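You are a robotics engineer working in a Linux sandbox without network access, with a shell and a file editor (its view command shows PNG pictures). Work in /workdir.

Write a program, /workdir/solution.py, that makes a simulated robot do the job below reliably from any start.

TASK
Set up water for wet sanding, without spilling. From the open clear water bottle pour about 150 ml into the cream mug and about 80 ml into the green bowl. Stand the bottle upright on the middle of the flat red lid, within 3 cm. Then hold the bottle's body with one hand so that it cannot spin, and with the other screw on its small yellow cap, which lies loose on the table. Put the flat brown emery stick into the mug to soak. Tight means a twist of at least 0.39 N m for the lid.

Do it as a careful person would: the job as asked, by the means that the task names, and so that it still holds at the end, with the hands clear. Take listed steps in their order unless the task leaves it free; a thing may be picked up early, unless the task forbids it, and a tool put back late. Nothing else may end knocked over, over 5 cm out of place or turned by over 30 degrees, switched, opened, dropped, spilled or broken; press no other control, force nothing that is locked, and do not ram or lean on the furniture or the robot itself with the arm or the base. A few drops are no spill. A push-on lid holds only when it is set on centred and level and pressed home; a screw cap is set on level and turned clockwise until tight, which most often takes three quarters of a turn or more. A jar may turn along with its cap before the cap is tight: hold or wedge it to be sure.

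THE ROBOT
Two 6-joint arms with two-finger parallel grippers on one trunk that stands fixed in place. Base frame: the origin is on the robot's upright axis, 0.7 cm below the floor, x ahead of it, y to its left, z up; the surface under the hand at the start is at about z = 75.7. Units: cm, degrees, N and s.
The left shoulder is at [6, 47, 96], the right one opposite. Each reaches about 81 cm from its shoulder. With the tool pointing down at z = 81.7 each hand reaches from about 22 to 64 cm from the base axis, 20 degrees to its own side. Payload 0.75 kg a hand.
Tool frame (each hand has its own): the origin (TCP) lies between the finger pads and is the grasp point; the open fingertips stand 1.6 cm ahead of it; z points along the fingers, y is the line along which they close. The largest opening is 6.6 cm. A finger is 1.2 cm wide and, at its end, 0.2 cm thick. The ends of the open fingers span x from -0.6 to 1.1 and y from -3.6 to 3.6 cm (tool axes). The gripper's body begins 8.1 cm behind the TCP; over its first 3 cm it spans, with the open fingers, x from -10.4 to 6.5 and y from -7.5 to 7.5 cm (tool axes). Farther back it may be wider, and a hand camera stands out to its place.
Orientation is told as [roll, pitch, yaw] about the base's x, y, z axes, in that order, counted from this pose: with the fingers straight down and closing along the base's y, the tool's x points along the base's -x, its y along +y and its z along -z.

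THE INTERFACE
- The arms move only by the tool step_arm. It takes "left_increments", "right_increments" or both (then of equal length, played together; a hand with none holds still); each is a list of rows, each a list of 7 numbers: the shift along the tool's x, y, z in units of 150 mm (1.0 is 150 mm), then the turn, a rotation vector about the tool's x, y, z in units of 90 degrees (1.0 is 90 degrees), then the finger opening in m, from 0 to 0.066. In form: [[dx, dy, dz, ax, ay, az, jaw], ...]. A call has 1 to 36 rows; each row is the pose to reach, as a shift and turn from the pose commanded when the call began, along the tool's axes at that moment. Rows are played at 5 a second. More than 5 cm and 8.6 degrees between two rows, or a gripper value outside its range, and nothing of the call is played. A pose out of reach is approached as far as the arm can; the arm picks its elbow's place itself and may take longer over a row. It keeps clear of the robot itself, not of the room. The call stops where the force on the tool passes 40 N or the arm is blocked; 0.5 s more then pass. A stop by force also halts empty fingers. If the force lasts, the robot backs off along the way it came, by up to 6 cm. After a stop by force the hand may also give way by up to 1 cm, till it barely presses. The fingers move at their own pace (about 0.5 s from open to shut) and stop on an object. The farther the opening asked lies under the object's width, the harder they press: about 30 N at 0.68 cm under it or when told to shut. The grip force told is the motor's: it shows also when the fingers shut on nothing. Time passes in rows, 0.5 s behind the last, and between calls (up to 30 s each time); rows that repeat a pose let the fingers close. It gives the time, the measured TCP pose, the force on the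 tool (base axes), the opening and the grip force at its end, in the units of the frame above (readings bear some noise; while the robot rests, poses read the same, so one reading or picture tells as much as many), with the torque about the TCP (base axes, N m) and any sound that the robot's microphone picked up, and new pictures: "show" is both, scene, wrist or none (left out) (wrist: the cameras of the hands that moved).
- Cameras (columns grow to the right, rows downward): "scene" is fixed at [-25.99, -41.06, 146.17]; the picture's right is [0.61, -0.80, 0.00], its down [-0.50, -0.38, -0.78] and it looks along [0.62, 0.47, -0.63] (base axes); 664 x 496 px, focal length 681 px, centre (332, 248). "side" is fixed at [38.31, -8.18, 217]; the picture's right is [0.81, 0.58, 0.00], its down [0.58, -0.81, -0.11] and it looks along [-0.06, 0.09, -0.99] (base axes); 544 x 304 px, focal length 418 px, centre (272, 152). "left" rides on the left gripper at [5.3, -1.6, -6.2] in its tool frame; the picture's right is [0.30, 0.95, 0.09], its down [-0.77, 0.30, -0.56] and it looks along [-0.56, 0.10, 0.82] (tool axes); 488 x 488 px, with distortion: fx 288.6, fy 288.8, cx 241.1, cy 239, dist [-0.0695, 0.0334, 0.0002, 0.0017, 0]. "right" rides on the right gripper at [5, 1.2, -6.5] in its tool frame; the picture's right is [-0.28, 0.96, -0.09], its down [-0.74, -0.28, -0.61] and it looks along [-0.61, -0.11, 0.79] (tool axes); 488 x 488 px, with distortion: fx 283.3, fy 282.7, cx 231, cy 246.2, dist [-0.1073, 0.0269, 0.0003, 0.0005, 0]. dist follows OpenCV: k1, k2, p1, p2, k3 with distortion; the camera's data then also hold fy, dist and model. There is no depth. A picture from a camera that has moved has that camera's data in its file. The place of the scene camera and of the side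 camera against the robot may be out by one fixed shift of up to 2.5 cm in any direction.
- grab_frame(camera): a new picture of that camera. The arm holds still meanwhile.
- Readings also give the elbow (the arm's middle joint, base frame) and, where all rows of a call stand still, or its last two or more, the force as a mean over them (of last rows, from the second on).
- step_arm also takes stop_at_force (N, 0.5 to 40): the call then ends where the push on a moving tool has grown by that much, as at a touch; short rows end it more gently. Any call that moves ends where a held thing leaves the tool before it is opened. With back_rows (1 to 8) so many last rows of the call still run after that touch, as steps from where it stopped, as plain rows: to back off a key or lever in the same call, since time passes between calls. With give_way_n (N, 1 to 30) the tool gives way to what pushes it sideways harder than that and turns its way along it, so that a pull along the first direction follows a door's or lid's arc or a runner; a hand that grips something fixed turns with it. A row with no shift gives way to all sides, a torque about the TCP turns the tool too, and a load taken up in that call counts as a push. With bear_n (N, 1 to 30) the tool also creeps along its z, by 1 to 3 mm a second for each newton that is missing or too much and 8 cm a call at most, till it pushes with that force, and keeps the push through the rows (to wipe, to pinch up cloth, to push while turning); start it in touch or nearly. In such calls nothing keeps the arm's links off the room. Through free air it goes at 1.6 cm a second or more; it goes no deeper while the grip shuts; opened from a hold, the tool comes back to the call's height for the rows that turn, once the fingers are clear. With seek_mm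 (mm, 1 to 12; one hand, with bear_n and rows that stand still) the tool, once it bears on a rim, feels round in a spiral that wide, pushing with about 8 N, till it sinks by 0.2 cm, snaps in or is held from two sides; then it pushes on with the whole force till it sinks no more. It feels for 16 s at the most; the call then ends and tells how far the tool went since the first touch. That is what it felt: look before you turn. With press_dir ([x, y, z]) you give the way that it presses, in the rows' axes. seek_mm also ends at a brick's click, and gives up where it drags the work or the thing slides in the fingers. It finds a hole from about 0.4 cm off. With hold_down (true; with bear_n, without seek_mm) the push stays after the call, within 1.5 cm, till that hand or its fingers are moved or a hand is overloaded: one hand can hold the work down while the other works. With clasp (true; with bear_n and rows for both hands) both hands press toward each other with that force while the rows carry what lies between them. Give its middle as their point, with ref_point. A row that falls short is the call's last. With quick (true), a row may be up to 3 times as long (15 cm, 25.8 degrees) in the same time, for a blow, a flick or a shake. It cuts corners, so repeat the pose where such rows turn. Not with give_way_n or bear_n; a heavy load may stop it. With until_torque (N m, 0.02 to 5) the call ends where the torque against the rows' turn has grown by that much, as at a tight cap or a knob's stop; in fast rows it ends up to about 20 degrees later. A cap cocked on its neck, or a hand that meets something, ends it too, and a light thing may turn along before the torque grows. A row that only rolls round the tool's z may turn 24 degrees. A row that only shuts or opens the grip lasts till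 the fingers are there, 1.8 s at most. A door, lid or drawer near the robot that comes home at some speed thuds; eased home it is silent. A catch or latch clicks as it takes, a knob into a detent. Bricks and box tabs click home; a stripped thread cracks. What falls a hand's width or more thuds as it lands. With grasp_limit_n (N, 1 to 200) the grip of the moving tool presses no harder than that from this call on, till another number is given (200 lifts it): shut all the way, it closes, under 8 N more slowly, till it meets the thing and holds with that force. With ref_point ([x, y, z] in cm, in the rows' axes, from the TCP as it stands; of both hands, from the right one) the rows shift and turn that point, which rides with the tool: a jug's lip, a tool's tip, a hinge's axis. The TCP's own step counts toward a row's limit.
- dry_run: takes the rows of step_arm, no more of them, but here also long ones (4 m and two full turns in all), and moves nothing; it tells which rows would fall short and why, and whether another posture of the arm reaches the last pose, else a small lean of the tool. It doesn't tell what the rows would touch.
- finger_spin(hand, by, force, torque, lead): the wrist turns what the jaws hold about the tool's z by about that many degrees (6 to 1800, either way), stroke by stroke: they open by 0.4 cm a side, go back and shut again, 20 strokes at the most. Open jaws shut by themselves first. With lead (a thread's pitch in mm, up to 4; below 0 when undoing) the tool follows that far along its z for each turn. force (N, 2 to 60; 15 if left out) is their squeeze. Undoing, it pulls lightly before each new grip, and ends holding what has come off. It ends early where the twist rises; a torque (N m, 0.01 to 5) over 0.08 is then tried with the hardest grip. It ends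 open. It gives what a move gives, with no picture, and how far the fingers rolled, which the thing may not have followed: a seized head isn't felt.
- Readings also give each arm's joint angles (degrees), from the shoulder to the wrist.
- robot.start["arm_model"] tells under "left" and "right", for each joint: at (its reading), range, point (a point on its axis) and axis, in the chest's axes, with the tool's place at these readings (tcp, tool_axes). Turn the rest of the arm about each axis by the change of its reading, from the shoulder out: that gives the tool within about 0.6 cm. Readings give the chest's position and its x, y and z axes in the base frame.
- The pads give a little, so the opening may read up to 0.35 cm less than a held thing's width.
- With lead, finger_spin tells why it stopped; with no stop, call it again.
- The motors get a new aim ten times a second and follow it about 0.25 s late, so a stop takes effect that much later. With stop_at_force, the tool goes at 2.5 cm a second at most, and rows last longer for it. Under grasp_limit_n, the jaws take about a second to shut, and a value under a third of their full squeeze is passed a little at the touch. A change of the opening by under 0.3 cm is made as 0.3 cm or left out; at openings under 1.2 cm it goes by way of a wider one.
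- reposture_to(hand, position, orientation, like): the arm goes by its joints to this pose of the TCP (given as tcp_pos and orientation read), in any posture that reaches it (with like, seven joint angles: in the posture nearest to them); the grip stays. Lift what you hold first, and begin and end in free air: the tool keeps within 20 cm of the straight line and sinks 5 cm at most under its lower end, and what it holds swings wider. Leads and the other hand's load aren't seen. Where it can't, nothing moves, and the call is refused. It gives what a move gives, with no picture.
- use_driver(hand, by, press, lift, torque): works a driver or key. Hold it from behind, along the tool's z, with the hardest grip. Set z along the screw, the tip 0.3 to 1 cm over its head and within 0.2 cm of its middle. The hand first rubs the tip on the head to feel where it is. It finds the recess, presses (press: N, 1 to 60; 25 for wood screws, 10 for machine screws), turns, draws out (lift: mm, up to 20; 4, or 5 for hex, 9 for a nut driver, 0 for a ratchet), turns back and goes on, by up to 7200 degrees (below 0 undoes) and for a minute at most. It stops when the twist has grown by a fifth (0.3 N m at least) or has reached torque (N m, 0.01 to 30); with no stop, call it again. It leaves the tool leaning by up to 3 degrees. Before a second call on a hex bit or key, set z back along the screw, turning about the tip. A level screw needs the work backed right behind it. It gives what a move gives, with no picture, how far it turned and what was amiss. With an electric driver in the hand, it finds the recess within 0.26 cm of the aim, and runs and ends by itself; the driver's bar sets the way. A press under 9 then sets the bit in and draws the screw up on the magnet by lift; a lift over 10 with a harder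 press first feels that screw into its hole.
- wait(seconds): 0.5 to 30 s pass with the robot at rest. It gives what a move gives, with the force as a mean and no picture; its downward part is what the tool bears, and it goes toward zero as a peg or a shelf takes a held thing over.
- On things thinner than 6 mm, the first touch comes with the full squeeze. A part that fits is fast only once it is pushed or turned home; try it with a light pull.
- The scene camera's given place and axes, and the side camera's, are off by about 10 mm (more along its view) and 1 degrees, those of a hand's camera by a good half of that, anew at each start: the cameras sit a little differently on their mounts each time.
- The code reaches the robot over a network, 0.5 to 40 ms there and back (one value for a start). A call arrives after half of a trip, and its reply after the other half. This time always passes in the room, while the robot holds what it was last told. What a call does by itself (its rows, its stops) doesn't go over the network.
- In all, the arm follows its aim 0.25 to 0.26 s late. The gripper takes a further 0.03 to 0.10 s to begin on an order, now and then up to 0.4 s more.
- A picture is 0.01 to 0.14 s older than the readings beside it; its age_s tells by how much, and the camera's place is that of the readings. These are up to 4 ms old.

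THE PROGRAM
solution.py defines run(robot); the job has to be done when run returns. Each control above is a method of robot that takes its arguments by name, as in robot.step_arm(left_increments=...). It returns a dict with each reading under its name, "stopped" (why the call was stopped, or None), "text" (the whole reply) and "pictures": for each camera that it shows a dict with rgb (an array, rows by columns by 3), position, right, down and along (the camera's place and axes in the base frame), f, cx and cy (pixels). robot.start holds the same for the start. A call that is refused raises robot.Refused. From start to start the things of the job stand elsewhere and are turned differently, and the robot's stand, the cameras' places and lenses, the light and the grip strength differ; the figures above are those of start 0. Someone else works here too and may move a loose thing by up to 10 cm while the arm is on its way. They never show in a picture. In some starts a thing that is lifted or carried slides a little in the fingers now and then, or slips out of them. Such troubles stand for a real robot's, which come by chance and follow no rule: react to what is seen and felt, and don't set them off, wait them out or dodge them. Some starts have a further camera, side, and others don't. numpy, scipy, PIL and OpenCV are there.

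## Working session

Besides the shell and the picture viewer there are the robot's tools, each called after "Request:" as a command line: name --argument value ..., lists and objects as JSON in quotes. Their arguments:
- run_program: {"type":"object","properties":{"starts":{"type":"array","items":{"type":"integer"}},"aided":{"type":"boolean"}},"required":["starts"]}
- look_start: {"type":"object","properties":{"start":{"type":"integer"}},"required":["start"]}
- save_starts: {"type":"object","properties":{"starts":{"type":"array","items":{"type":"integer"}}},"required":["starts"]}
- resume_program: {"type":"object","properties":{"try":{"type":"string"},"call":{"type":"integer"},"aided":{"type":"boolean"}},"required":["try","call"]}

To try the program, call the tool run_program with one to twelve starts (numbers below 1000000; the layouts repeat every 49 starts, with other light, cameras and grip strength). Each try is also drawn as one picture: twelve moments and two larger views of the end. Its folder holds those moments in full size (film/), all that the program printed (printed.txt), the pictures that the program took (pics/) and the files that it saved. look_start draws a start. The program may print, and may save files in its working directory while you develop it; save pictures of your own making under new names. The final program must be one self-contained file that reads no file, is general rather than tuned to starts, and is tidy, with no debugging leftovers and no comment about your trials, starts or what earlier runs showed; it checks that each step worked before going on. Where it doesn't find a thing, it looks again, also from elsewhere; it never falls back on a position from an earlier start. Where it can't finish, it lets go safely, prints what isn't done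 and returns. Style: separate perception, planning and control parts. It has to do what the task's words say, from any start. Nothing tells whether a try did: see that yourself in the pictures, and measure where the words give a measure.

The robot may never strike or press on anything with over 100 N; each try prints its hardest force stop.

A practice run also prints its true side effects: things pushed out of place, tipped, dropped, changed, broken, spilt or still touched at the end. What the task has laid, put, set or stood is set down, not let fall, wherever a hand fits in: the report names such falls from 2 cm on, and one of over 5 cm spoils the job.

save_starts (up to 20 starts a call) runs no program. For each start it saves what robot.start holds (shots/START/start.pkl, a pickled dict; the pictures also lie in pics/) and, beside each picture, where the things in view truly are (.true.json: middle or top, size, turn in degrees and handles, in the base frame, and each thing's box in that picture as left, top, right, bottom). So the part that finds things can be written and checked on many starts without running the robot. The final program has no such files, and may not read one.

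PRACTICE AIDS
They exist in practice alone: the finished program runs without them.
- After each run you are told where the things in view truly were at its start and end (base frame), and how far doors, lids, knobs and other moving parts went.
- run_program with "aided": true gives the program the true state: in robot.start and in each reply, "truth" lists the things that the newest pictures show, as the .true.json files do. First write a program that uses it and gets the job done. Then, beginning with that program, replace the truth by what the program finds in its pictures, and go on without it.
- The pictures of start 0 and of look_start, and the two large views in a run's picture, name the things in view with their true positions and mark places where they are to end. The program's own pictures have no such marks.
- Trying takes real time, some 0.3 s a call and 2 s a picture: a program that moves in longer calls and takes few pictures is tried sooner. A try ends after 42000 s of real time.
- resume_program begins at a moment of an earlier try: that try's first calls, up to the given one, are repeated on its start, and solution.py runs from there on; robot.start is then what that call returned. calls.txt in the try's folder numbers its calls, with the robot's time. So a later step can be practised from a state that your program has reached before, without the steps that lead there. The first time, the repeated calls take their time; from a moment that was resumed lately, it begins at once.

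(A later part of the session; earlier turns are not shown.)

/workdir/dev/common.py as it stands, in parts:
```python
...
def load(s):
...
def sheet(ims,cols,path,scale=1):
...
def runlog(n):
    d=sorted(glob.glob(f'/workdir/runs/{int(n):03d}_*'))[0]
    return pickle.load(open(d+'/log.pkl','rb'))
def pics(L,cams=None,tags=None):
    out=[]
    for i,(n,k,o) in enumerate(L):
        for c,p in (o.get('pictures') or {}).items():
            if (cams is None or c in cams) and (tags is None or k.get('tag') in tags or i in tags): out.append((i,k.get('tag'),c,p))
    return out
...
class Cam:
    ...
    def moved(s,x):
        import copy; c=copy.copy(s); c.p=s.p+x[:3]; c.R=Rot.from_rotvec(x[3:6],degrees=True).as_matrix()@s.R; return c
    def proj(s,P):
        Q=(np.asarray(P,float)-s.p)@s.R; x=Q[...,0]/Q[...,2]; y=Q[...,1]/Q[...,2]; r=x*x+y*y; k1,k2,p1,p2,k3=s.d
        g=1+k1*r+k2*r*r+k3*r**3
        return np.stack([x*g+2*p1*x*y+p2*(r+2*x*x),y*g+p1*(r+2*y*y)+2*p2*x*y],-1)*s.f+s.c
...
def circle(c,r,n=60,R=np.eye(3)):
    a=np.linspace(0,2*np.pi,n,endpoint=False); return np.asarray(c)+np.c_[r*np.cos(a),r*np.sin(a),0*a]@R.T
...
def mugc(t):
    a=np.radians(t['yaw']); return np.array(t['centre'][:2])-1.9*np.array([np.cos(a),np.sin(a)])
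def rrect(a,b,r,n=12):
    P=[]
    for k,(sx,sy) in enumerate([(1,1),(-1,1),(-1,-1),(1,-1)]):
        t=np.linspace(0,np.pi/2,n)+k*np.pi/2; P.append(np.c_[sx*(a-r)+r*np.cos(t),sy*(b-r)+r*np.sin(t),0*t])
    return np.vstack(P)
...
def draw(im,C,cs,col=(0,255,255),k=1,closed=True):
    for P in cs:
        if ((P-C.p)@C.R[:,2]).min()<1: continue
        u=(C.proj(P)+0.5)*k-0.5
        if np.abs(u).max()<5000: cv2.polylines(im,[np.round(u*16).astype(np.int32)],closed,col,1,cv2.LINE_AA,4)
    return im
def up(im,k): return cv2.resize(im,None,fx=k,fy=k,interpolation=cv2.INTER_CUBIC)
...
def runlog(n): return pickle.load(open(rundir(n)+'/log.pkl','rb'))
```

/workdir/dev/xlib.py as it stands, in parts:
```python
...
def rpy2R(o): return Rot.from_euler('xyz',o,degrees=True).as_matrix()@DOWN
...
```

View /workdir/tmp/a.png

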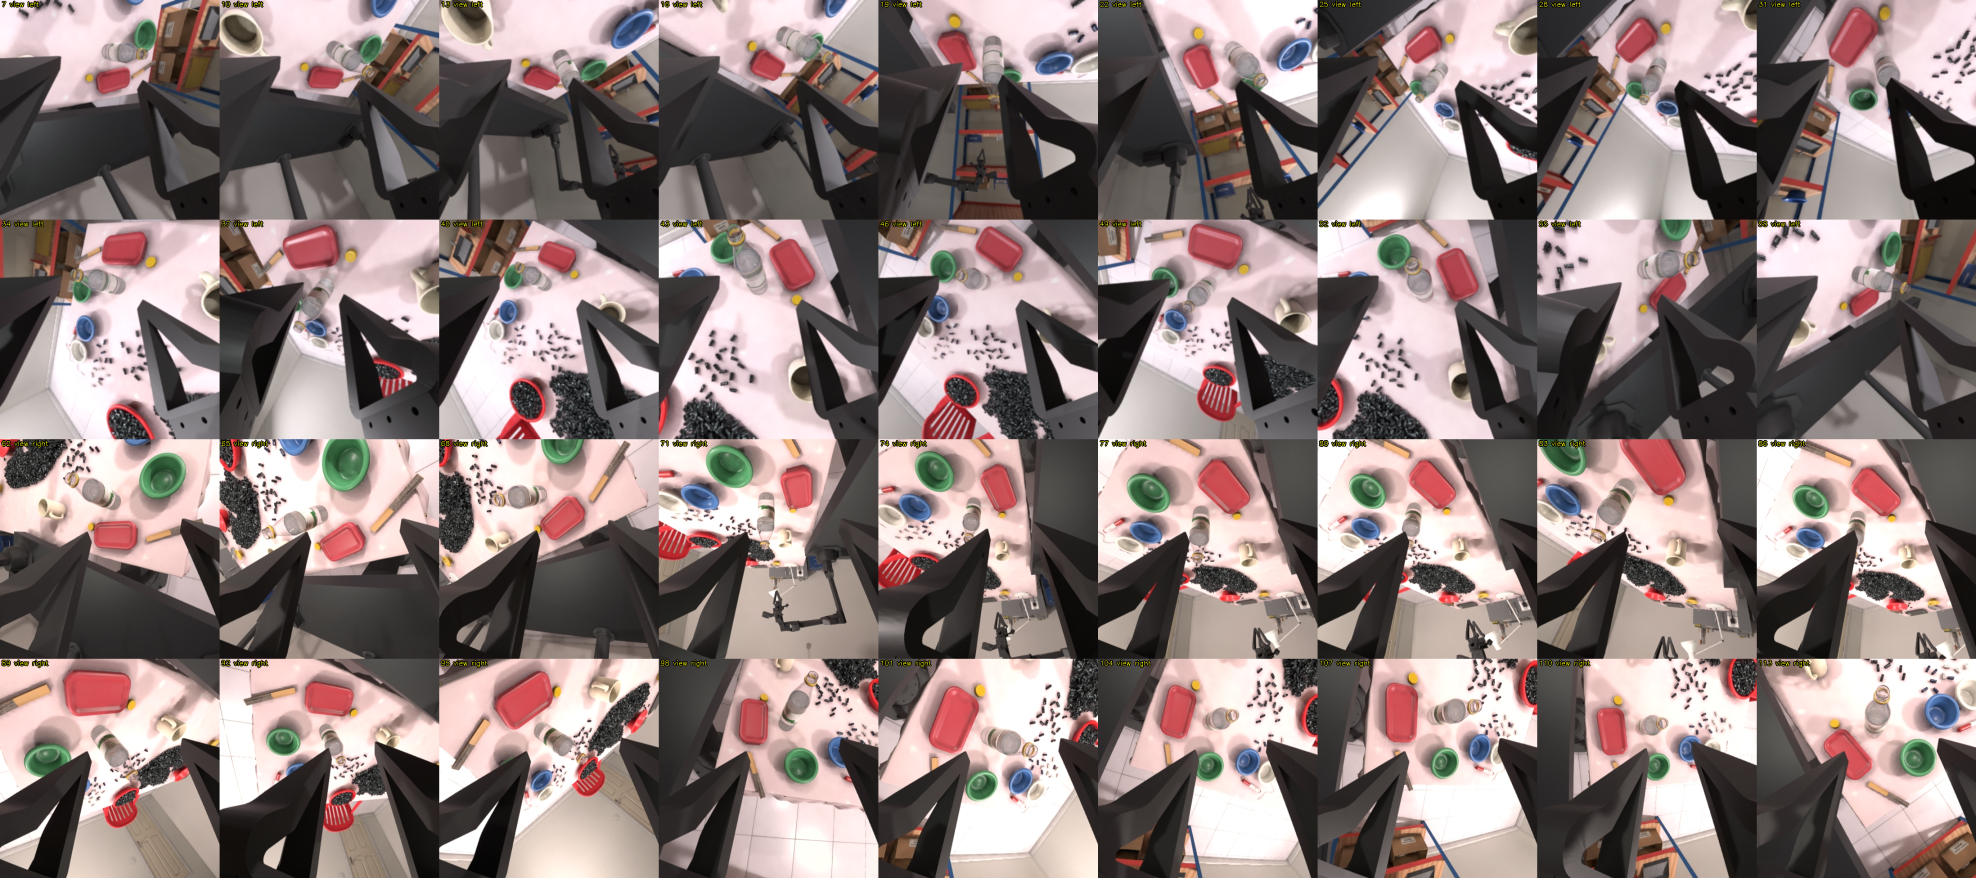

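```bash
cd /workdir/dev && cat >> common.py <<'EOF'
from xlib import rpy2R
def toolcam(o,h,p=None):
    C=Cam(p or o['pictures'][h]); R=rpy2R(o[h+'_orientation']); t=np.array(o[h+'_tcp_pos'])
    C.p=R.T@(C.p-t); C.R=R.T@C.R; return C
def state(L,i):
    while 'left_tcp_pos' not in L[i][2]: i-=1
    return L[i][2]
EOF
cat > t6.py <<'EOF'
from common import *
ims=[]
for r,i,h in (('7_4',43,'left'),('7_4',101,'right'),('7_7',0,'left')):
    L=runlog(r); C=toolcam(state(L,i),h,L[i][2]['pictures'][h]); k=3
    im=up((255*(C.rgb/255.)**.6).astype(np.uint8),k)
    for s in (-1,1):
        draw(im,C,[np.array([[.6,s*3.3,1.6],[-.6,s*3.3,1.6],[-.6,s*3.3,0],[.6,s*3.3,0]])],k=k)
    c=(C.proj([0,0,0])*k).astype(int)
    ims.append(im[c[1]-260:c[1]+200])
sheet(ims,1,'../tmp/a.png')
EOF
python3 t6.py
```

```text
(no output)
```

View /workdir/tmp/a.png

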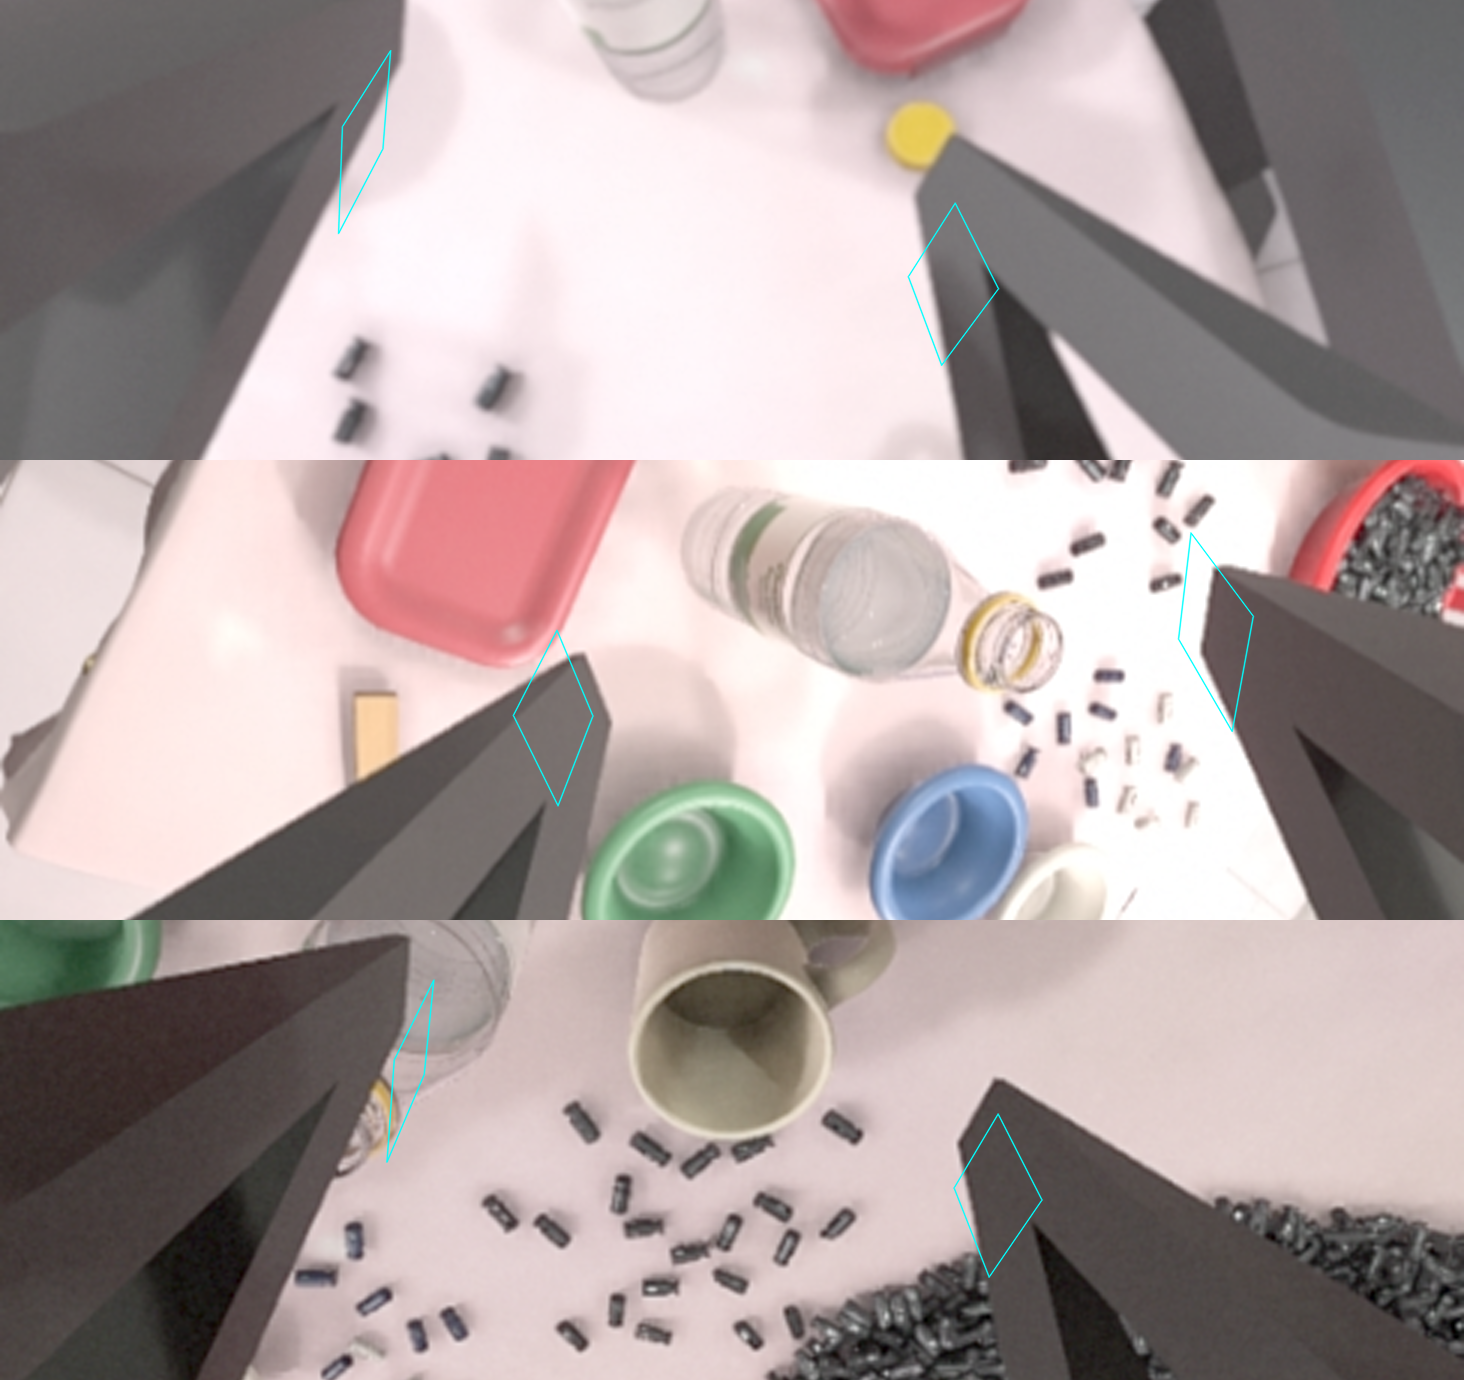

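```bash
cd /workdir/dev && cat > edge.py <<'EOF'
from common import *
from scipy import ndimage as ndi
def profiles(F,uv,n,reach,step=.5):
    t=np.arange(-reach,reach+1e-6,step); P=(uv[:,None]+t[None,:,None]*n[:,None]).astype(np.float32)
    return t,cv2.remap(F,P[...,0],P[...,1],cv2.INTER_LINEAR,borderMode=cv2.BORDER_REPLICATE)
def inside(uv,im,m=3): return (uv>=m).all(-1)&(uv<np.array(im.shape[1::-1])-m).all(-1)
def peak(t,r):
    k=np.clip(r.argmax(1),1,len(t)-2); i=np.arange(len(r)); a,b,c=r[i,k-1],r[i,k],r[i,k+1]
    return t[k]+np.clip((a-c)/(2*np.minimum(a-2*b+c,-1e-9)),-1,1)*(t[1]-t[0]),b
def shiftsearch(t,r,n,reach):
    g=np.arange(-reach,reach+.1,1.); D=np.stack(np.meshgrid(g,g),-1).reshape(-1,2); D=D[np.hypot(*D.T)<=reach]
    k=np.clip(np.round((D@n.T-t[0])/(t[1]-t[0])).astype(int),0,len(t)-1)
    S=r[np.arange(len(r)),k].mean(1); return D[S.argmax()],S.max()
EOF
cat > fing.py <<'EOF'
from edge import *
# outer edge A0->A1, tip B->C, far edge C->D
def pts(m,jaw):
    A0=np.array([m[0],m[1],1.6]);A1=np.array([m[2],m[3],-2.]);B=np.array([.6,m[4],m[9]]);C=np.array([-.6,m[4],m[9]]);C0=np.array([m[5],m[6],1.6]);D=np.array([m[7],m[8],-2.])
    P=[];T=[]
    for s in (1,-1):
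        for a,b,n,e in((A1,A0,24,.03),(B,C,10,.15),(C0,D,24,.03)):
            t=np.linspace(e,1-e,n)[:,None]; P.append((a+(b-a)*t+[0,jaw/2,0])*[1,s,1]); T.append(np.tile((b-a)*[1,s,1]*s,(n,1)))
    return np.vstack(P),np.vstack(T)
def outline(C,m,jaw):
    P,T=pts(m,jaw); u=C.proj(P); d=C.proj(P+T*1e-3)-u; d/=np.linalg.norm(d,axis=1)[:,None]
    return u,np.c_[-d[:,1],d[:,0]]
def meas(C,m,jaw,reach,first=False):
    g=C.rgb.astype(np.float32).mean(2); u,n=outline(C,m,jaw)
    t,p=profiles(g,u,n,reach+3)
    if first:
        r=np.clip(ndi.gaussian_filter1d(np.log(p+15),5,axis=1,order=1),0,1); d,_=shiftsearch(t,r,n,reach); u=u+d; t,p=profiles(g,u,n,12)
    r=ndi.gaussian_filter1d(p,2,axis=1,order=1); o,b=peak(t,r); ok=(b>4)&inside(u,g)
    return u+o[:,None]*n,n,ok
if __name__=='__main__':
    G=[]
    for s in range(60):
        st,_,_=load(s)
        for h in('left','right'): G.append([(toolcam(st,h),6.6)])
    for r in('7_0','7_4','7_7'):
        L=runlog(r)
        for h in('left','right'): G.append([(toolcam(state(L,i),h,p),state(L,i)[h+'_opening']) for i,t,c,p in pics(L,[h])])
    m=np.array([.65,.2,1.7,1.2,0,-.6,0,-1.7,0,1.6]); X=np.zeros((len(G),6)); sig=np.array([.4]*3+[.5]*3)
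    def res(g,M,x,m): return np.concatenate([((C.moved(x).proj(pts(m,j)[0])-u)*n).sum(1)[ok] for (C,j),(u,n,ok) in zip(g,M)]+[x/sig*1.5])
    for it,reach in enumerate((35,12,8,4,3,2,2,2)):
        H=np.zeros((len(m),)*2); gr=np.zeros(len(m)); E=[]
        for k,g in enumerate(G):
            M=[meas(C.moved(X[k]),m,j,reach,it==0) for C,j in g]
            sc=max(.5,reach/8)
            for _ in range(3):
                z=np.r_[X[k],m]; f=lambda z:res(g,M,z[:6],z[6:]); r=f(z); J=np.array([(f(z+e*1e-4)-r)/1e-4 for e in np.eye(len(z))]).T
                w=1/(1+(r/sc)**2); w[-6:]=1*(10 if it<2 else 1); A=J.T@(J*w[:,None]); b=J.T@(w*r)
                X[k]-=np.linalg.solve(A[:6,:6],b[:6])
            S=np.linalg.solve(A[:6,:6],A[:6,6:]); H+=A[6:,6:]-A[6:,:6]@S; gr+=b[6:]-S.T@b[:6]; E.append(np.median(np.abs(r)))
        m=m-np.linalg.solve(H+np.eye(len(m))*10,gr); print(np.round(m,3),np.median(E),np.max(E))
    np.set_printoptions(precision=3); print(m)
    for k in(0,1): print(X[k::2].mean(0),X[k::2].std(0),np.abs(X[k::2]).max(0))
    print(np.round(E,2)); print(X[-6:]); print(X[[0,1,8,9,14,15]])
    pickle.dump((m,X),open('fing.pkl','wb'))
EOF
time python3 fing.py
```

```text
[ 0.76  0.25  1.64  1.51 -0.04 -0.38 -0.   -1.93  0.26  1.67] 1.902027020303572 5.457694226664085
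[ 0.79  0.2   1.59  1.65 -0.04 -0.24 -0.02 -1.88  0.37  1.64] 1.4761522636921778 5.447087027444907
[ 0.79  0.25  1.55  1.74 -0.02 -0.23 -0.02 -1.74  0.39  1.63] 0.5764980439920028 3.7510630763255453
[ 0.79  0.23  1.54  1.74 -0.02 -0.23 -0.01 -1.62  0.37  1.58] 0.2837409829191426 1.9775806931911093
[ 0.78  0.23  1.53  1.74 -0.01 -0.24 -0.   -1.57  0.36  1.59] 0.21633793921311298 1.8502458934606458
[ 0.78  0.23  1.53  1.74 -0.01 -0.24  0.   -1.53  0.35  1.61] 0.1767783831960677 1.2400009759125967
[ 0.79  0.22  1.53  1.74 -0.01 -0.24  0.   -1.51  0.35  1.63] 0.16594146805625593 1.2791323979229703
[ 0.79  0.22  1.53  1.73 -0.   -0.23 -0.   -1.5   0.34  1.65] 0.15359061064344096 1.5879381065828302
[ 0.787  0.216  1.535  1.731 -0.003 -0.228 -0.001 -1.501  0.345  1.646]
[ 0.023 -0.034 -0.14  -0.053 -0.018  0.045] [0.419 0.346 0.359 0.26  0.174 0.333] [0.937 0.898 0.804 0.696 0.353 1.046]
[-0.024  0.031  0.143 -0.053  0.041  0.074] [0.41  0.351 0.483 0.242 0.249 0.375] [0.901 0.877 1.008 0.545 0.718 1.086]
[0.13 0.1  1.59 0.11 0.15 0.15 0.28 0.3  0.13 0.11 0.24 0.14 0.15 0.2  0.23 0.13 0.12 0.11 0.13 0.14 0.16 0.07 0.18 0.12 0.18 0.19 0.19 0.13 0.38 0.25 0.17 0.21 0.13 0.14 0.36 0.33 0.18 0.12 0.15
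 0.18 0.43 0.14 0.12 0.36 0.13 0.17 0.14 0.3  1.12 0.12 0.1  0.11 0.27 0.09 0.38 0.34 0.14 0.15 0.96 0.15 0.15 0.15 0.12 0.32 0.17 0.07 0.15 0.15 0.15 0.2  0.12 0.19 0.18 0.14 0.16 0.19 0.15 0.34
 0.18 0.18 0.15 0.15 0.15 0.13 0.14 0.12 0.12 0.11 0.16 0.15 0.15 0.09 0.14 0.41 0.11 0.1  0.18 0.16 0.13 0.19 0.17 0.17 0.1  0.16 0.31 0.15 0.22 0.22 0.2  0.16 0.12 0.15 0.12 0.13 0.16 0.13 0.15
 0.11 0.17 0.12 0.45 0.46 0.48 0.51 0.45 0.37]
[[ 0.108 -0.627 -0.059  0.43  -0.267  0.399]
 [-0.899 -0.018  0.51   0.428  0.205  0.673]
 [-0.283 -0.005 -0.733 -0.377 -0.321  0.079]
 [ 0.535 -0.187  0.156  0.447  0.026 -0.266]
 [-0.234  0.145  0.07  -0.696 -0.176 -0.062]
 [ 0.597  0.744 -0.629 -0.005  0.512 -0.369]]
[[ 0.083 -0.677 -0.032  0.179 -0.168  0.239]
 [-0.702 -0.209  0.076  0.094  0.098  0.023]
 [-0.252 -0.003 -0.712 -0.248 -0.353  0.121]
 [ 0.524 -0.224  0.146  0.368  0.129 -0.242]
 [-0.186  0.225  0.055 -0.389 -0.246  0.25 ]
 [ 0.603  0.742 -0.597 -0.066  0.342 -0.285]]
real	0m20.246s
user	0m22.977s
sys	0m0.547s
```

```bash
cd /workdir/dev && cat > fing2.py <<'EOF'
from fing import *
m,X=pickle.load(open('fing.pkl','rb')); k=120
np.set_printoptions(precision=3)
for r in('7_0','7_4'):
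    L=runlog(r)
    for h in('left','right'):
        for i,t,c,p in pics(L,[h])[7:13]:
            C=toolcam(state(L,i),h,p).moved(X[k]); j=state(L,i)[h+'_opening']
            u,n,ok=meas(C,m,j,4); P=pts(m,j)[0]; out=[]
            for sl in (slice(0,58),slice(58,116)):
                f=least_squares(lambda d:((C.proj(P[sl]+d)-u[sl])*n[sl]).sum(1)[ok[sl]],np.zeros(3),loss='cauchy',f_scale=.4); out+=[f.x,np.round(np.median(np.abs(f.fun)),2)]
            print(r,h,j,*out)
        k+=1
EOF
python3 fing2.py
```

```text
7_0 left 6.6 [-0.027  0.033  0.014] 0.14 [-16145.207  -3668.705  28869.173] 0.17
7_0 left 6.6 [-0.041  0.063  0.112] 0.12 [-0.001  0.138  0.02 ] 0.0
7_0 left 5.0 [-0.063  0.052  0.117] 0.08 [-0.148 -0.011  0.302] 0.07
7_0 left 6.6 [-0.075  0.051  0.067] 0.07 [-0.058  0.005  0.056] 0.08
7_0 left 3.2 [-0.084  0.057  0.134] 0.07 [ 0.41  -0.076 -0.766] 0.23
7_0 left 6.6 [-0.023  0.025  0.052] 0.22 [-0.032 -0.015  0.066] 0.07
7_0 right 6.6 [ 0.115 -0.191 -0.118] 0.17 [-0.02  -0.019  0.066] 0.08
7_0 right 6.6 [-0.037  0.018  0.043] 0.09 [-0.023  0.012  0.028] 0.15
7_0 right 5.0 [-0.097  0.022  0.18 ] 0.09 [-0.059 -0.042  0.072] 0.1
7_0 right 6.6 [ 0.026 -0.027 -0.073] 0.12 [-0.042 -0.04   0.07 ] 0.08
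7_0 right 3.2 [-0.076  0.01   0.151] 0.15 [-0.089 -0.045  0.159] 0.11
7_0 right 6.6 [-0.005 -0.011  0.037] 0.12 [ 0.233  0.207 -0.365] 0.07
7_4 left 6.6 [-0.109  0.139  0.235] 0.08 [-0.891 -0.32   2.251] 0.14
7_4 left 6.6 [-0.069  0.102  0.158] 0.1 [-0.192 -0.052  0.497] 0.19
7_4 left 5.01 [-0.108  0.145  0.303] 0.09 [-1.154 -0.194  2.946] 0.09
7_4 left 6.6 [-0.09   0.138  0.24 ] 0.05 [-0.285 -0.093  0.759] 0.11
7_4 left 3.21 [-0.148  0.096  0.264] 0.06 [-0.856  0.019  2.052] 0.08
7_4 left 6.6 [-0.092  0.086  0.18 ] 0.07 [-0.134 -0.062  0.288] 0.12
7_4 right 6.6 [-0.186  0.075  0.309] 0.06 [-0.136 -0.09   0.188] 0.1
7_4 right 6.6 [-0.024 -0.002  0.064] 0.05 [-0.083 -0.068  0.164] 0.12
7_4 right 5.01 [-0.041  0.023  0.055] 0.11 [-0.134 -0.049  0.223] 0.13
7_4 right 6.6 [-0.058  0.031  0.077] 0.07 [-0.097 -0.058  0.159] 0.11
7_4 right 3.21 [-0.054 -0.029  0.096] 0.09 [-0.253 -0.128  0.457] 0.15
7_4 right 6.6 [-0.01   0.011  0.034] 0.1 [-0.119 -0.087  0.257] 0.08
```

```bash
cd /workdir/dev && cat > fing3.py <<'EOF'
from fing import *
m,X=pickle.load(open('fing.pkl','rb')); k=120
np.set_printoptions(precision=2)
for r in('7_4',):
    L=runlog(r); k=122
    for h in('left','right'):
        for i,t,c,p in pics(L,[h])[4:16]:
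            C=toolcam(state(L,i),h,p).moved(X[k]); j=state(L,i)[h+'_opening']
            u,n,ok=meas(C,m,j,4); P=pts(m,j)[0]; e=((C.proj(P)-u)*n).sum(1); e[~ok]=np.nan
            print(h,j,np.array([np.nanmedian(e[a+o:b+o]) for o in(0,58) for a,b in((0,12),(12,24),(24,34),(34,46),(46,58))]),C.p,C.R[:,2]*57.3)
        k+=1
EOF
python3 fing3.py 2>/dev/null
```

```text
left 6.6 [-0.79  2.79   nan  0.44  0.38 -5.84 -1.55 -0.4   0.01   nan] [ 4.38 -1.58 -6.88] [-35.63  12.85  43.  ]
left 3.21 [-0.06  3.24 -0.81 -0.23 -0.38 -1.26 -0.76  0.29  2.66  5.46] [ 4.35 -1.6  -6.88] [-35.58  12.85  43.04]
left 6.6 [-0.75  3.26 -1.24  0.36  0.19   nan   nan   nan   nan   nan] [ 4.37 -1.6  -6.87] [-35.59  12.9   43.01]
left 6.6 [ 0.41  0.24  0.06  0.45  0.3   0.76  0.13 -4.87 -0.71 -0.78] [ 4.34 -1.6  -6.89] [-35.61  13.03  42.96]
left 6.6 [ 0.03 -0.02  0.25  0.41  0.66  0.29 -0.01 -4.46 -0.47 -0.87] [ 4.36 -1.58 -6.89] [-35.65  12.95  42.95]
left 5.01 [-0.54 -0.58 -0.05  0.76  0.84 -0.34 -0.35 -2.75 -0.49 -0.82] [ 4.37 -1.59 -6.87] [-35.63  13.    42.95]
left 6.6 [-0.31 -0.28 -0.    0.68  0.67 -0.32 -0.45 -1.74 -0.77 -0.6 ] [ 4.38 -1.57 -6.87] [-35.72  12.9   42.9 ]
left 3.21 [ 1.38  1.07 -0.1  -0.12 -0.21  1.    0.77 -0.42 -0.34  0.26] [ 4.33 -1.61 -6.89] [-35.65  12.99  42.94]
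left 6.6 [ 0.68  0.64 -0.4  -0.23 -0.37  0.68  0.21  0.14  0.29  0.51] [ 4.36 -1.61 -6.9 ] [-35.75  12.95  42.87]
left 6.6 [ 1.55  1.31 -0.65 -0.72 -0.7   1.58  1.26  0.23 -0.1  -0.06] [ 4.33 -1.6  -6.89] [-35.72  12.88  42.92]
left 6.6 [ 0.01  0.09 -0.53 -0.   -0.09  0.03 -0.14 -0.26  0.09  0.13] [ 4.36 -1.6  -6.87] [-35.7   12.93  42.91]
left 5.01 [ 0.27  0.25 -0.66 -0.21 -0.31 -0.15 -0.45 -2.59  0.58  0.78] [ 4.37 -1.62 -6.89] [-35.72  12.96  42.89]
right 6.6 [  nan -0.26   nan   nan -1.2  -0.76 -2.04 -0.77  0.76  0.78] [ 5.17  0.34 -6.06] [-36.15 -11.74  42.88]
right 3.21 [-0.02  0.31 -3.5    nan   nan  0.64  0.85 -0.04  0.09 -0.4 ] [ 5.17  0.35 -6.1 ] [-36.23 -11.66  42.83]
right 6.6 [ 1.15  1.09 -0.15 -0.44 -0.45  1.11  1.11  0.   -0.45 -0.66] [ 5.14  0.37 -6.09] [-36.19 -11.71  42.85]
right 6.6 [ 1.24  1.14   nan   nan -1.13  0.99  0.93  0.03  0.05 -0.17] [ 5.14  0.35 -6.08] [-36.2  -11.71  42.85]
right 6.6 [ 0.03  0.01 -0.89 -0.6  -0.51 -0.51 -0.02 -0.22 -0.16  0.27] [ 5.17  0.34 -6.06] [-36.23 -11.65  42.83]
right 5.01 [ 0.23  0.26  0.31  0.14  0.36  0.74  0.8  -0.88 -0.68 -0.59] [ 5.16  0.38 -6.08] [-36.19 -11.71  42.86]
right 6.6 [ 0.53  0.52 -4.28 -0.1   0.    0.38  0.53 -0.4  -0.29 -0.2 ] [ 5.16  0.35 -6.09] [-36.19 -11.58  42.89]
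right 3.21 [ 1.    0.93 -1.45 -1.32 -1.47 -0.41  0.04  0.39  0.89  1.08] [ 5.15  0.31 -6.07] [-36.14 -11.61  42.92]
right 6.6 [-0.26 -0.31 -0.04  0.28  0.07 -0.42 -0.28 -0.86 -0.1  -0.01] [ 5.16  0.35 -6.08] [-36.08 -11.61  42.97]
right 6.6 [-0.01 -0.39 -0.25  0.07  0.04 -0.51 -0.29 -0.71  0.06  0.03] [ 5.16  0.35 -6.09] [-36.06 -11.61  42.99]
right 6.6 [-0.55 -0.56 -1.03 -0.41 -0.83 -0.91 -0.81 -0.54  0.39  0.63] [ 5.16  0.34 -6.06] [-36.06 -11.66  42.97]
right 5.01 [-0.36 -0.34  0.13  0.53  0.52  0.35  0.37 -1.36 -0.74 -0.72] [ 5.15  0.36 -6.07] [-36.09 -11.59  42.97]
```

```bash
cd /workdir/dev && cat > objs.py <<'EOF'
from edge import *
import fing
FM=pickle.load(open('fing.pkl','rb'))[0]
def fingermask(Ct,jaw):
    m=np.zeros(Ct.rgb.shape[:2],np.uint8)
    for s in(1,-1):
        P=(np.array([[.8,.22,1.65],[.8,0,1.65],[-.3,0,1.65],[-.6,0,1.65],[-2.6,.6,-5],[-2.6,3,-4],[1.6,1.9,-2.4]])+[0,jaw/2,0])*[1,s,1]
        cv2.fillConvexPoly(m,cv2.convexHull(Ct.proj(P).astype(np.int32)),1)
    return cv2.dilate(m,np.ones((9,9),np.uint8))>0
def balance(rgb):
    f=cv2.GaussianBlur(rgb.astype(np.float32),(0,0),.7); v=f.reshape(-1,3); lum=v.min(1)
    sel=v[(lum>np.percentile(lum,70))]; s2=sel[sel.max(1)<250]
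    w=np.median(s2 if len(s2)>3000 else sel,axis=0); return f/w
def scores(rgb):
    f=balance(rgb); r,g,b=np.log(f+.08).transpose(2,0,1)
    return dict(lid=np.clip((r-g)/.8,0,1)*np.clip((.5-(g-b))/.2,0,1),bowl=np.clip((g-np.maximum(r,b-.05))/.3,0,1),cap=np.clip((g-b)/.8,0,1),ring=np.clip((g-b)/.4,0,1)*np.clip((r-g+.25)/.15,0,1),
      mug=np.clip((g-b)/.2,0,1),stick=np.clip(-b/.9,0,1))
SH=dict(lid=np.array([8.5,4.9,2.5,1.0,8.2,4.7,2.3,2.7]),bowl=np.array([6.2,4.0,4.4,3.6]),cap=np.array([1.6,1.55]),mug=np.array([3.8,3.9]),stick=np.array([8,.9,1.]),ring=np.array([1.65,19.3,19.8]))
def shape(n,s):
    z=lambda h:np.array([0,0,h])
    if n=='lid': return np.vstack([rrect(*s[:3])+z(s[3]),rrect(*s[4:7])+z(s[7])])
    if n=='bowl': return np.vstack([circle(z(s[1]),s[0]),circle(z(s[2]),s[0])])
    if n=='cap': return np.vstack([circle(z(0),s[0]),circle(z(1.3),s[1])])
    if n=='mug': return np.vstack([circle(z(0.2),s[0]),circle(z(9.4),s[1])])
    if n=='stick': return np.vstack([rrect(s[0],s[1],.01,2)+z(h) for h in(0,s[2])])
    if n=='ring': return np.vstack([circle(z(h),s[0]) for h in s[1:]])
def hull(u,N=40):
    idx=cv2.convexHull(u.astype(np.float32),returnPoints=False)[:,0]; nx=np.roll(idx,-1); e=u[nx]-u[idx]; l=np.linalg.norm(e,axis=1)+1e-9; cum=np.r_[0,np.cumsum(l)]
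    s=(np.arange(N)+.5)/N*cum[-1]; k=np.searchsorted(cum,s)-1; w=(s-cum[k])/l[k]; n=np.c_[e[k,1],-e[k,0]]/l[k,None]
    return idx[k],nx[k],w[:,None],n
def placement(tr):
    z0=tr['bottle']['foot_top_z'][0]; D={}
    for n in SH:
        t=tr['bottle' if n=='ring' else n]; xy=mugc(t) if n=='mug' else t['centre'][:2]
        D[n]=np.array([*xy,z0,t['yaw']])
    return D
def world(n,s,pl): return shape(n,s)@Rot.from_euler('z',pl[3],degrees=True).as_matrix().T+pl[:3]
NS=dict(lid=60,bowl=50,cap=20,mug=40,stick=40,ring=20)
def measure(C,S,fm,PL,SH,reach,first=False):
    out={}; pre=[]
    f=C.rgb.astype(np.float32)
    for n in SH:
        P=world(n,SH[n],PL[n]); c=(P.mean(0)-C.p)@C.R
        if c[2]<np.hypot(*c[:2])*.75: continue
        U=C.proj(P); a,b,w,nr=hull(U,NS[n]); u=U[a]*(1-w)+U[b]*w
        u=C.proj(P[a]*(1-w)+P[b]*w)
        t,p=profiles(S[n],u,nr,reach+2); r=-ndi.gaussian_filter1d(p,2.5,axis=1,order=1)*6.3
        if first: pre.append((np.clip(ndi.maximum_filter1d(r,9,axis=1),0,1)*inside(u,f)[:,None],nr)); continue
        o,h=peak(t,r*(1-.4*(t/(reach+2))**2)); u=u+o[:,None]*nr
        t,p=profiles(f,u,nr,4); g=np.linalg.norm(ndi.gaussian_filter1d(p,1.2,axis=1,order=1),axis=2); o,_=peak(t[4:-4],g[:,4:-4]); u=u+o[:,None]*nr
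        ok=inside(u,f)&(h>.25); ui=np.clip(u.astype(int),0,np.array(f.shape[1::-1])-1); ok&=~fm[ui[:,1],ui[:,0]]
        if ok.sum()>4: out[n]=(a[ok],b[ok],w[ok],u[ok],nr[ok])
    if first: return shiftsearch(t,np.vstack([p[0] for p in pre]),np.vstack([p[1] for p in pre]),reach)[0]
    return out
def resid(C,M,PL,SH,split=False):
    R={}
    for n,(a,b,w,u,nr) in M.items():
        P=world(n,SH[n],PL[n]); R[n]=((C.proj(P[a]*(1-w)+P[b]*w)-u)*nr).sum(1)
    return R if split else np.concatenate(list(R.values()))
if __name__=='__main__':
    X=pickle.load(open('fing.pkl','rb'))[1]; k=120; V=[]
    for r in('7_0','7_4','7_7'):
        L=runlog(r); PL=placement(load(int(r[2:]))[1])
        for h in('left','right'):
            for i,t,c,p in pics(L,[h]):
                o=state(L,i); Ct=toolcam(o,h,p).moved(X[k]); R=rpy2R(o[h+'_orientation']); C=Cam(p); C.p=o[h+'_tcp_pos']+R@Ct.p; C.R=R@Ct.R
                V.append(dict(r=r,h=h,i=i,C=C,Ct=Ct,S=scores(C.rgb),fm=fingermask(Ct,o[h+'_opening']),PL=PL,x=np.zeros(6),o={k:v for k,v in o.items() if k!='pictures'}))
            k+=1
    for v in V:
        d=measure(v['C'],v['S'],v['fm'],v['PL'],SH,45,True); v['x'][3:]=np.degrees(v['C'].R@[d[1],-d[0],0]/v['C'].f[0]/1.15)
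    names=list(SH); cut=np.cumsum([len(SH[n]) for n in names])[:-1]; s0=np.concatenate([SH[n] for n in names]); s=s0.copy()
    un=lambda s:dict(zip(names,np.split(s,cut)))
    for it,reach in enumerate((14,10,6,4,3,2,2,2)):
        H=np.eye(len(s))*30; gr=(s-s0)*30; E=[]
        for v in V:
            M=v['M']=measure(v['C'].moved(v['x']),v['S'],v['fm'],v['PL'],un(s),reach)
            f=lambda z:np.r_[resid(v['C'].moved(z[:6]),M,v['PL'],un(z[6:])),z[:6]*np.array([1,1,1,.3,.3,.3])*(reach/2 if it<3 else .3)]
            v['x']=least_squares(lambda x:f(np.r_[x,s]),v['x'],loss='cauchy',f_scale=max(.5,reach/5),max_nfev=8).x
            z=np.r_[v['x'],s]; r=f(z); v['e']=np.median(np.abs(r)); E.append(v['e'])
            if it>2:
                J=np.array([(f(z+e*1e-4)-r)/1e-4 for e in np.eye(len(z))]).T; w=1/(1+(r/.6)**2); A=J.T@(J*w[:,None]); b=J.T@(w*r)
                Sx=np.linalg.solve(A[:6,:6],A[:6,6:]); H+=A[6:,6:]-A[6:,:6]@Sx; gr+=b[6:]-Sx.T@b[:6]; v['A']=A[:6,:6]
        s=s-np.linalg.solve(H,gr); print(np.median(E),np.max(E))
    print(un(s))
    ims=[]
    for v in V[40:64:3]:
        im=v['C'].rgb.copy(); C=v['C'].moved(v['x'])
        for n,(a,b,w,u,nr) in v['M'].items():
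            P=world(n,un(s)[n],v['PL'][n])
            for q in C.proj(P[a]*(1-w)+P[b]*w): cv2.circle(im,tuple(np.round(q).astype(int)),1,(0,0,255),-1)
        ims.append(im)
    sheet(ims,4,'../tmp/a.png')
    for v in V: v.pop('S'); v.pop('fm')
    pickle.dump((V,un(s)),open('views.pkl','wb'))
EOF
time python3 objs.py; cat > t7.py <<'EOF'
from objs import *
V,S=pickle.load(open('views.pkl','rb'))
np.set_printoptions(precision=1)
for v in V[38:76]:
    o=v['o'];h=v['h']; C=v['C'].moved(v['x']); R=C.R@v['Ct'].R.T; p=C.p-R@v['Ct'].p; R0=rpy2R(o[h+'_orientation'])
    print(h[0],np.delete(o[h+'_joint angles'],2).round(),'dp',p-o[h+'_tcp_pos'],'rw',v['x'][3:],'rt',R0.T@v['x'][3:],f"{v['e']:.2f}",len(v['M']))
EOF
python3 t7.py
```

```text
0.7153819344858425 1.441318997373732
0.601444059045711 1.3664375680238041
0.5665149698621722 1.1453982626408625
0.47098557551942727 0.9043836542248673
0.29444925228015173 0.7221383695355745
0.2454668170583474 0.4006135121434379
0.23122371108715356 0.3941865448219626
0.23012973291125283 0.4592334939524422
{'lid': array([8.6 , 4.8 , 3.26, 0.85, 8.47, 4.87, 2.98, 2.51]), 'bowl': array([6.18, 3.68, 4.16, 3.6 ]), 'cap': array([1.44, 1.45]), 'mug': array([3.75, 3.84]), 'stick': array([7.98, 0.88, 0.89]), 'ring': array([ 1.6 , 19.65, 20.04])}
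l [50.  8. 77.  0. 96. 50.] dp [ 2.2 -1.9  0.4] rw [0.6 5.9 3.2] rt [-0.6  6.  -3.1] 0.25 3
l [  32.   -8.   85.    7.   77. -157.] dp [-0.2 -0.2  0.7] rw [-2.9  0.4  1.1] rt [-2.3  0.5 -2. ] 0.26 5
l [  23.   -7.   92.   15.   77. -144.] dp [ 0.1 -0.4  0.9] rw [-2.3  0.2  1.4] rt [-2.1 -0.1 -1.8] 0.31 6
l [  13.    8.   85.   22.   86. -135.] dp [ 0.7 -0.2  1. ] rw [-1.7  0.3  1.6] rt [-1.7 -0.7 -1.5] 0.33 5
l [  36.  -35.  126.    9.   60. -118.] dp [-0.3 -0.1  0.4] rw [-3.2  0.5  1.6] rt [-2.4 -0.9 -2.6] 0.29 5
l [ 22.   2.  96.  27.  76. -93.] dp [-0.2  0.1  0.4] rw [-2.7 -0.2  2.6] rt [-2.2 -2.3 -2. ] 0.25 5
l [ 59.   2.  80.  -6.  92. -60.] dp [-0.5 -0.2  0.3] rw [-2.7  1.1  1.2] rt [-0.2 -2.7 -1.6] 0.31 5
l [ 32. -19. 100.  28.  88. -13.] dp [-0.2 -0.2  0.7] rw [-2.5  0.5  1.6] rt [ 1.6 -2.1 -1.4] 0.35 6
l [ 46. -10.  93.  16.  83.  -4.] dp [-0.6 -0.2  0.5] rw [-2.7  0.6  1.6] rt [ 1.7 -2.1 -1.7] 0.31 5
l [ 62.  37.  24.   0. 118.   4.] dp [-0.6  0.3  0.3] rw [-2.9  0.8  0.6] rt [ 2.2 -2.1 -0.6] 0.27 4
l [14. 10. 87. 49. 91.  7.] dp [0.  0.4 0.6] rw [-2.3  0.3  2.6] rt [ 2.8 -1.6 -1.3] 0.25 5
l [ 59. -11. 108.   4.  59.  36.] dp [-0.2 -0.3  0.7] rw [-2.2  2.   1.7] rt [ 2.2  0.4 -2.7] 0.26 5
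l [  9.   6.  73.  47. 104.  37.] dp [-0.2  0.4  0.5] rw [-2.7  0.1  2. ] rt [ 3.2 -0.1 -0.9] 0.24 5
l [ 22.   2. 105.  52.  64.  57.] dp [0.3 0.2 0.9] rw [-1.9  0.7  2.6] rt [ 2.3  0.7 -2.2] 0.30 6
l [35. 10. 63. 27. 92. 65.] dp [-0.4  0.2  0.7] rw [-2.8  0.6  1.4] rt [ 2.7  1.1 -1.3] 0.22 5
l [58. 12. 64.  5. 86. 66.] dp [-0.5 -0.1  0.7] rw [-2.4  1.3  1. ] rt [ 2.2  1.2 -1.6] 0.28 6
l [32.  8. 85. 37. 66. 82.] dp [0.  0.  1.1] rw [-2.2  0.7  2. ] rt [ 1.8  1.4 -2. ] 0.23 5
l [ 25.  10.  80.  24.  71. 155.] dp [-0.   0.1  0.8] rw [-2.7  0.3  2. ] rt [-1.1  2.3 -2.2] 0.24 5
l [  7.  12.  86.  40.  76. 163.] dp [0.3 0.3 0.6] rw [-2.3  0.2  2.5] rt [-1.6  2.  -2.2] 0.25 6
r [ 61.  20.  60.   0. 101.  61.] dp [-0.6  0.8 -0. ] rw [ 1.7 -2.   0.2] rt [-1.7 -2.  -0.1] 0.19 5
r [  42.  -21.  115.    2.   47. -155.] dp [-0.3  0.3  0.7] rw [ 0.8 -2.1  0.2] rt [ 0.5  2.1 -0.7] 0.22 6
r [  35.   -9.  109.    5.   54. -129.] dp [-0.1  0.2  0.5] rw [ 0.7 -2.1  0.2] rt [ 1.4  1.6 -0.6] 0.19 5
r [  55.   -8.   90.  -11.   80. -104.] dp [-0.3  0.5  0.4] rw [ 1.3 -1.6  0.8] rt [ 1.9  0.8 -0.6] 0.25 6
r [ 13.  -6.  98.  31.  87. -88.] dp [ 0.  -0.1  0.1] rw [-0.1 -1.9 -1. ] rt [ 2.2  0.4 -0.1] 0.27 6
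r [ 44.   3.  62.  12. 111. -43.] dp [-0.2  0.5  0.3] rw [ 1.3 -1.6 -0.3] rt [ 1.7 -1.3 -0.1] 0.26 6
r [ 53.  -3.  87.   7.  86. -18.] dp [-0.4  0.6  0.2] rw [ 1.4 -1.8 -0.2] rt [ 1.3 -1.9 -0.2] 0.20 6
r [ 60.   4.  64.   5. 105.  -8.] dp [-0.5  0.6  0.2] rw [ 1.8 -1.5 -0.1] rt [ 0.7 -2.2 -0.2] 0.18 5
r [71. 12. 76. -8. 81. -6.] dp [-0.7  0.8  0.1] rw [ 1.9 -1.3  0.4] rt [ 0.9 -2.1 -0.2] 0.15 5
r [ 61.   4.  70.   3. 101.  -4.] dp [-0.5  0.6  0.2] rw [ 1.8 -1.5  0.1] rt [ 0.7 -2.2 -0.2] 0.16 5
r [ 42.  -5. 104.  31.  64.   0.] dp [-0.4  0.3  0.2] rw [ 0.8 -2.3 -1.1] rt [ 0.7 -2.5 -0.4] 0.20 6
r [47. -0. 70. 18. 99. 14.] dp [-0.4  0.6  0.2] rw [ 1.4 -1.8 -0.7] rt [-0.  -2.4 -0.2] 0.20 6
r [ 50. -23. 122.  28.  45.  31.] dp [-0.5  0.3  0.4] rw [ 1.1 -2.3 -1. ] rt [-0.8 -2.5 -0.7] 0.20 5
r [  9.  -5. 105.  57.  79.  57.] dp [0.  0.  0.1] rw [-1.  -1.4 -1.9] rt [-1.5 -2.  -0.1] 0.24 6
r [57.  3. 88. 10. 57. 87.] dp [-0.6  0.6  0.4] rw [ 1.5 -2.2 -0.3] rt [-2.4 -0.9 -0.6] 0.16 5
r [42. 11. 56. 20. 88. 90.] dp [-0.9  0.2  0.3] rw [ 1.6 -2.7 -0.9] rt [-3.1 -0.9 -0.6] 0.19 5
r [ 56. -10.  96.   2.  58. 112.] dp [-0.6  0.6  0.6] rw [ 1.4 -2.   0. ] rt [-2.3  0.3 -0.6] 0.20 5
r [ 56.  12.  50.   1.  85. 122.] dp [-1.   0.4  0.4] rw [ 1.8 -2.6 -0.1] rt [-3.   0.6 -0.6] 0.19 4
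r [ 52.  -5.  97.  -0.  48. 159.] dp [-0.4  0.7  0.7] rw [ 0.9 -1.9  0.2] rt [-1.2  1.5 -0.8] 0.24 6
real	0m46.830s
user	0m47.651s
sys	0m0.908s
```

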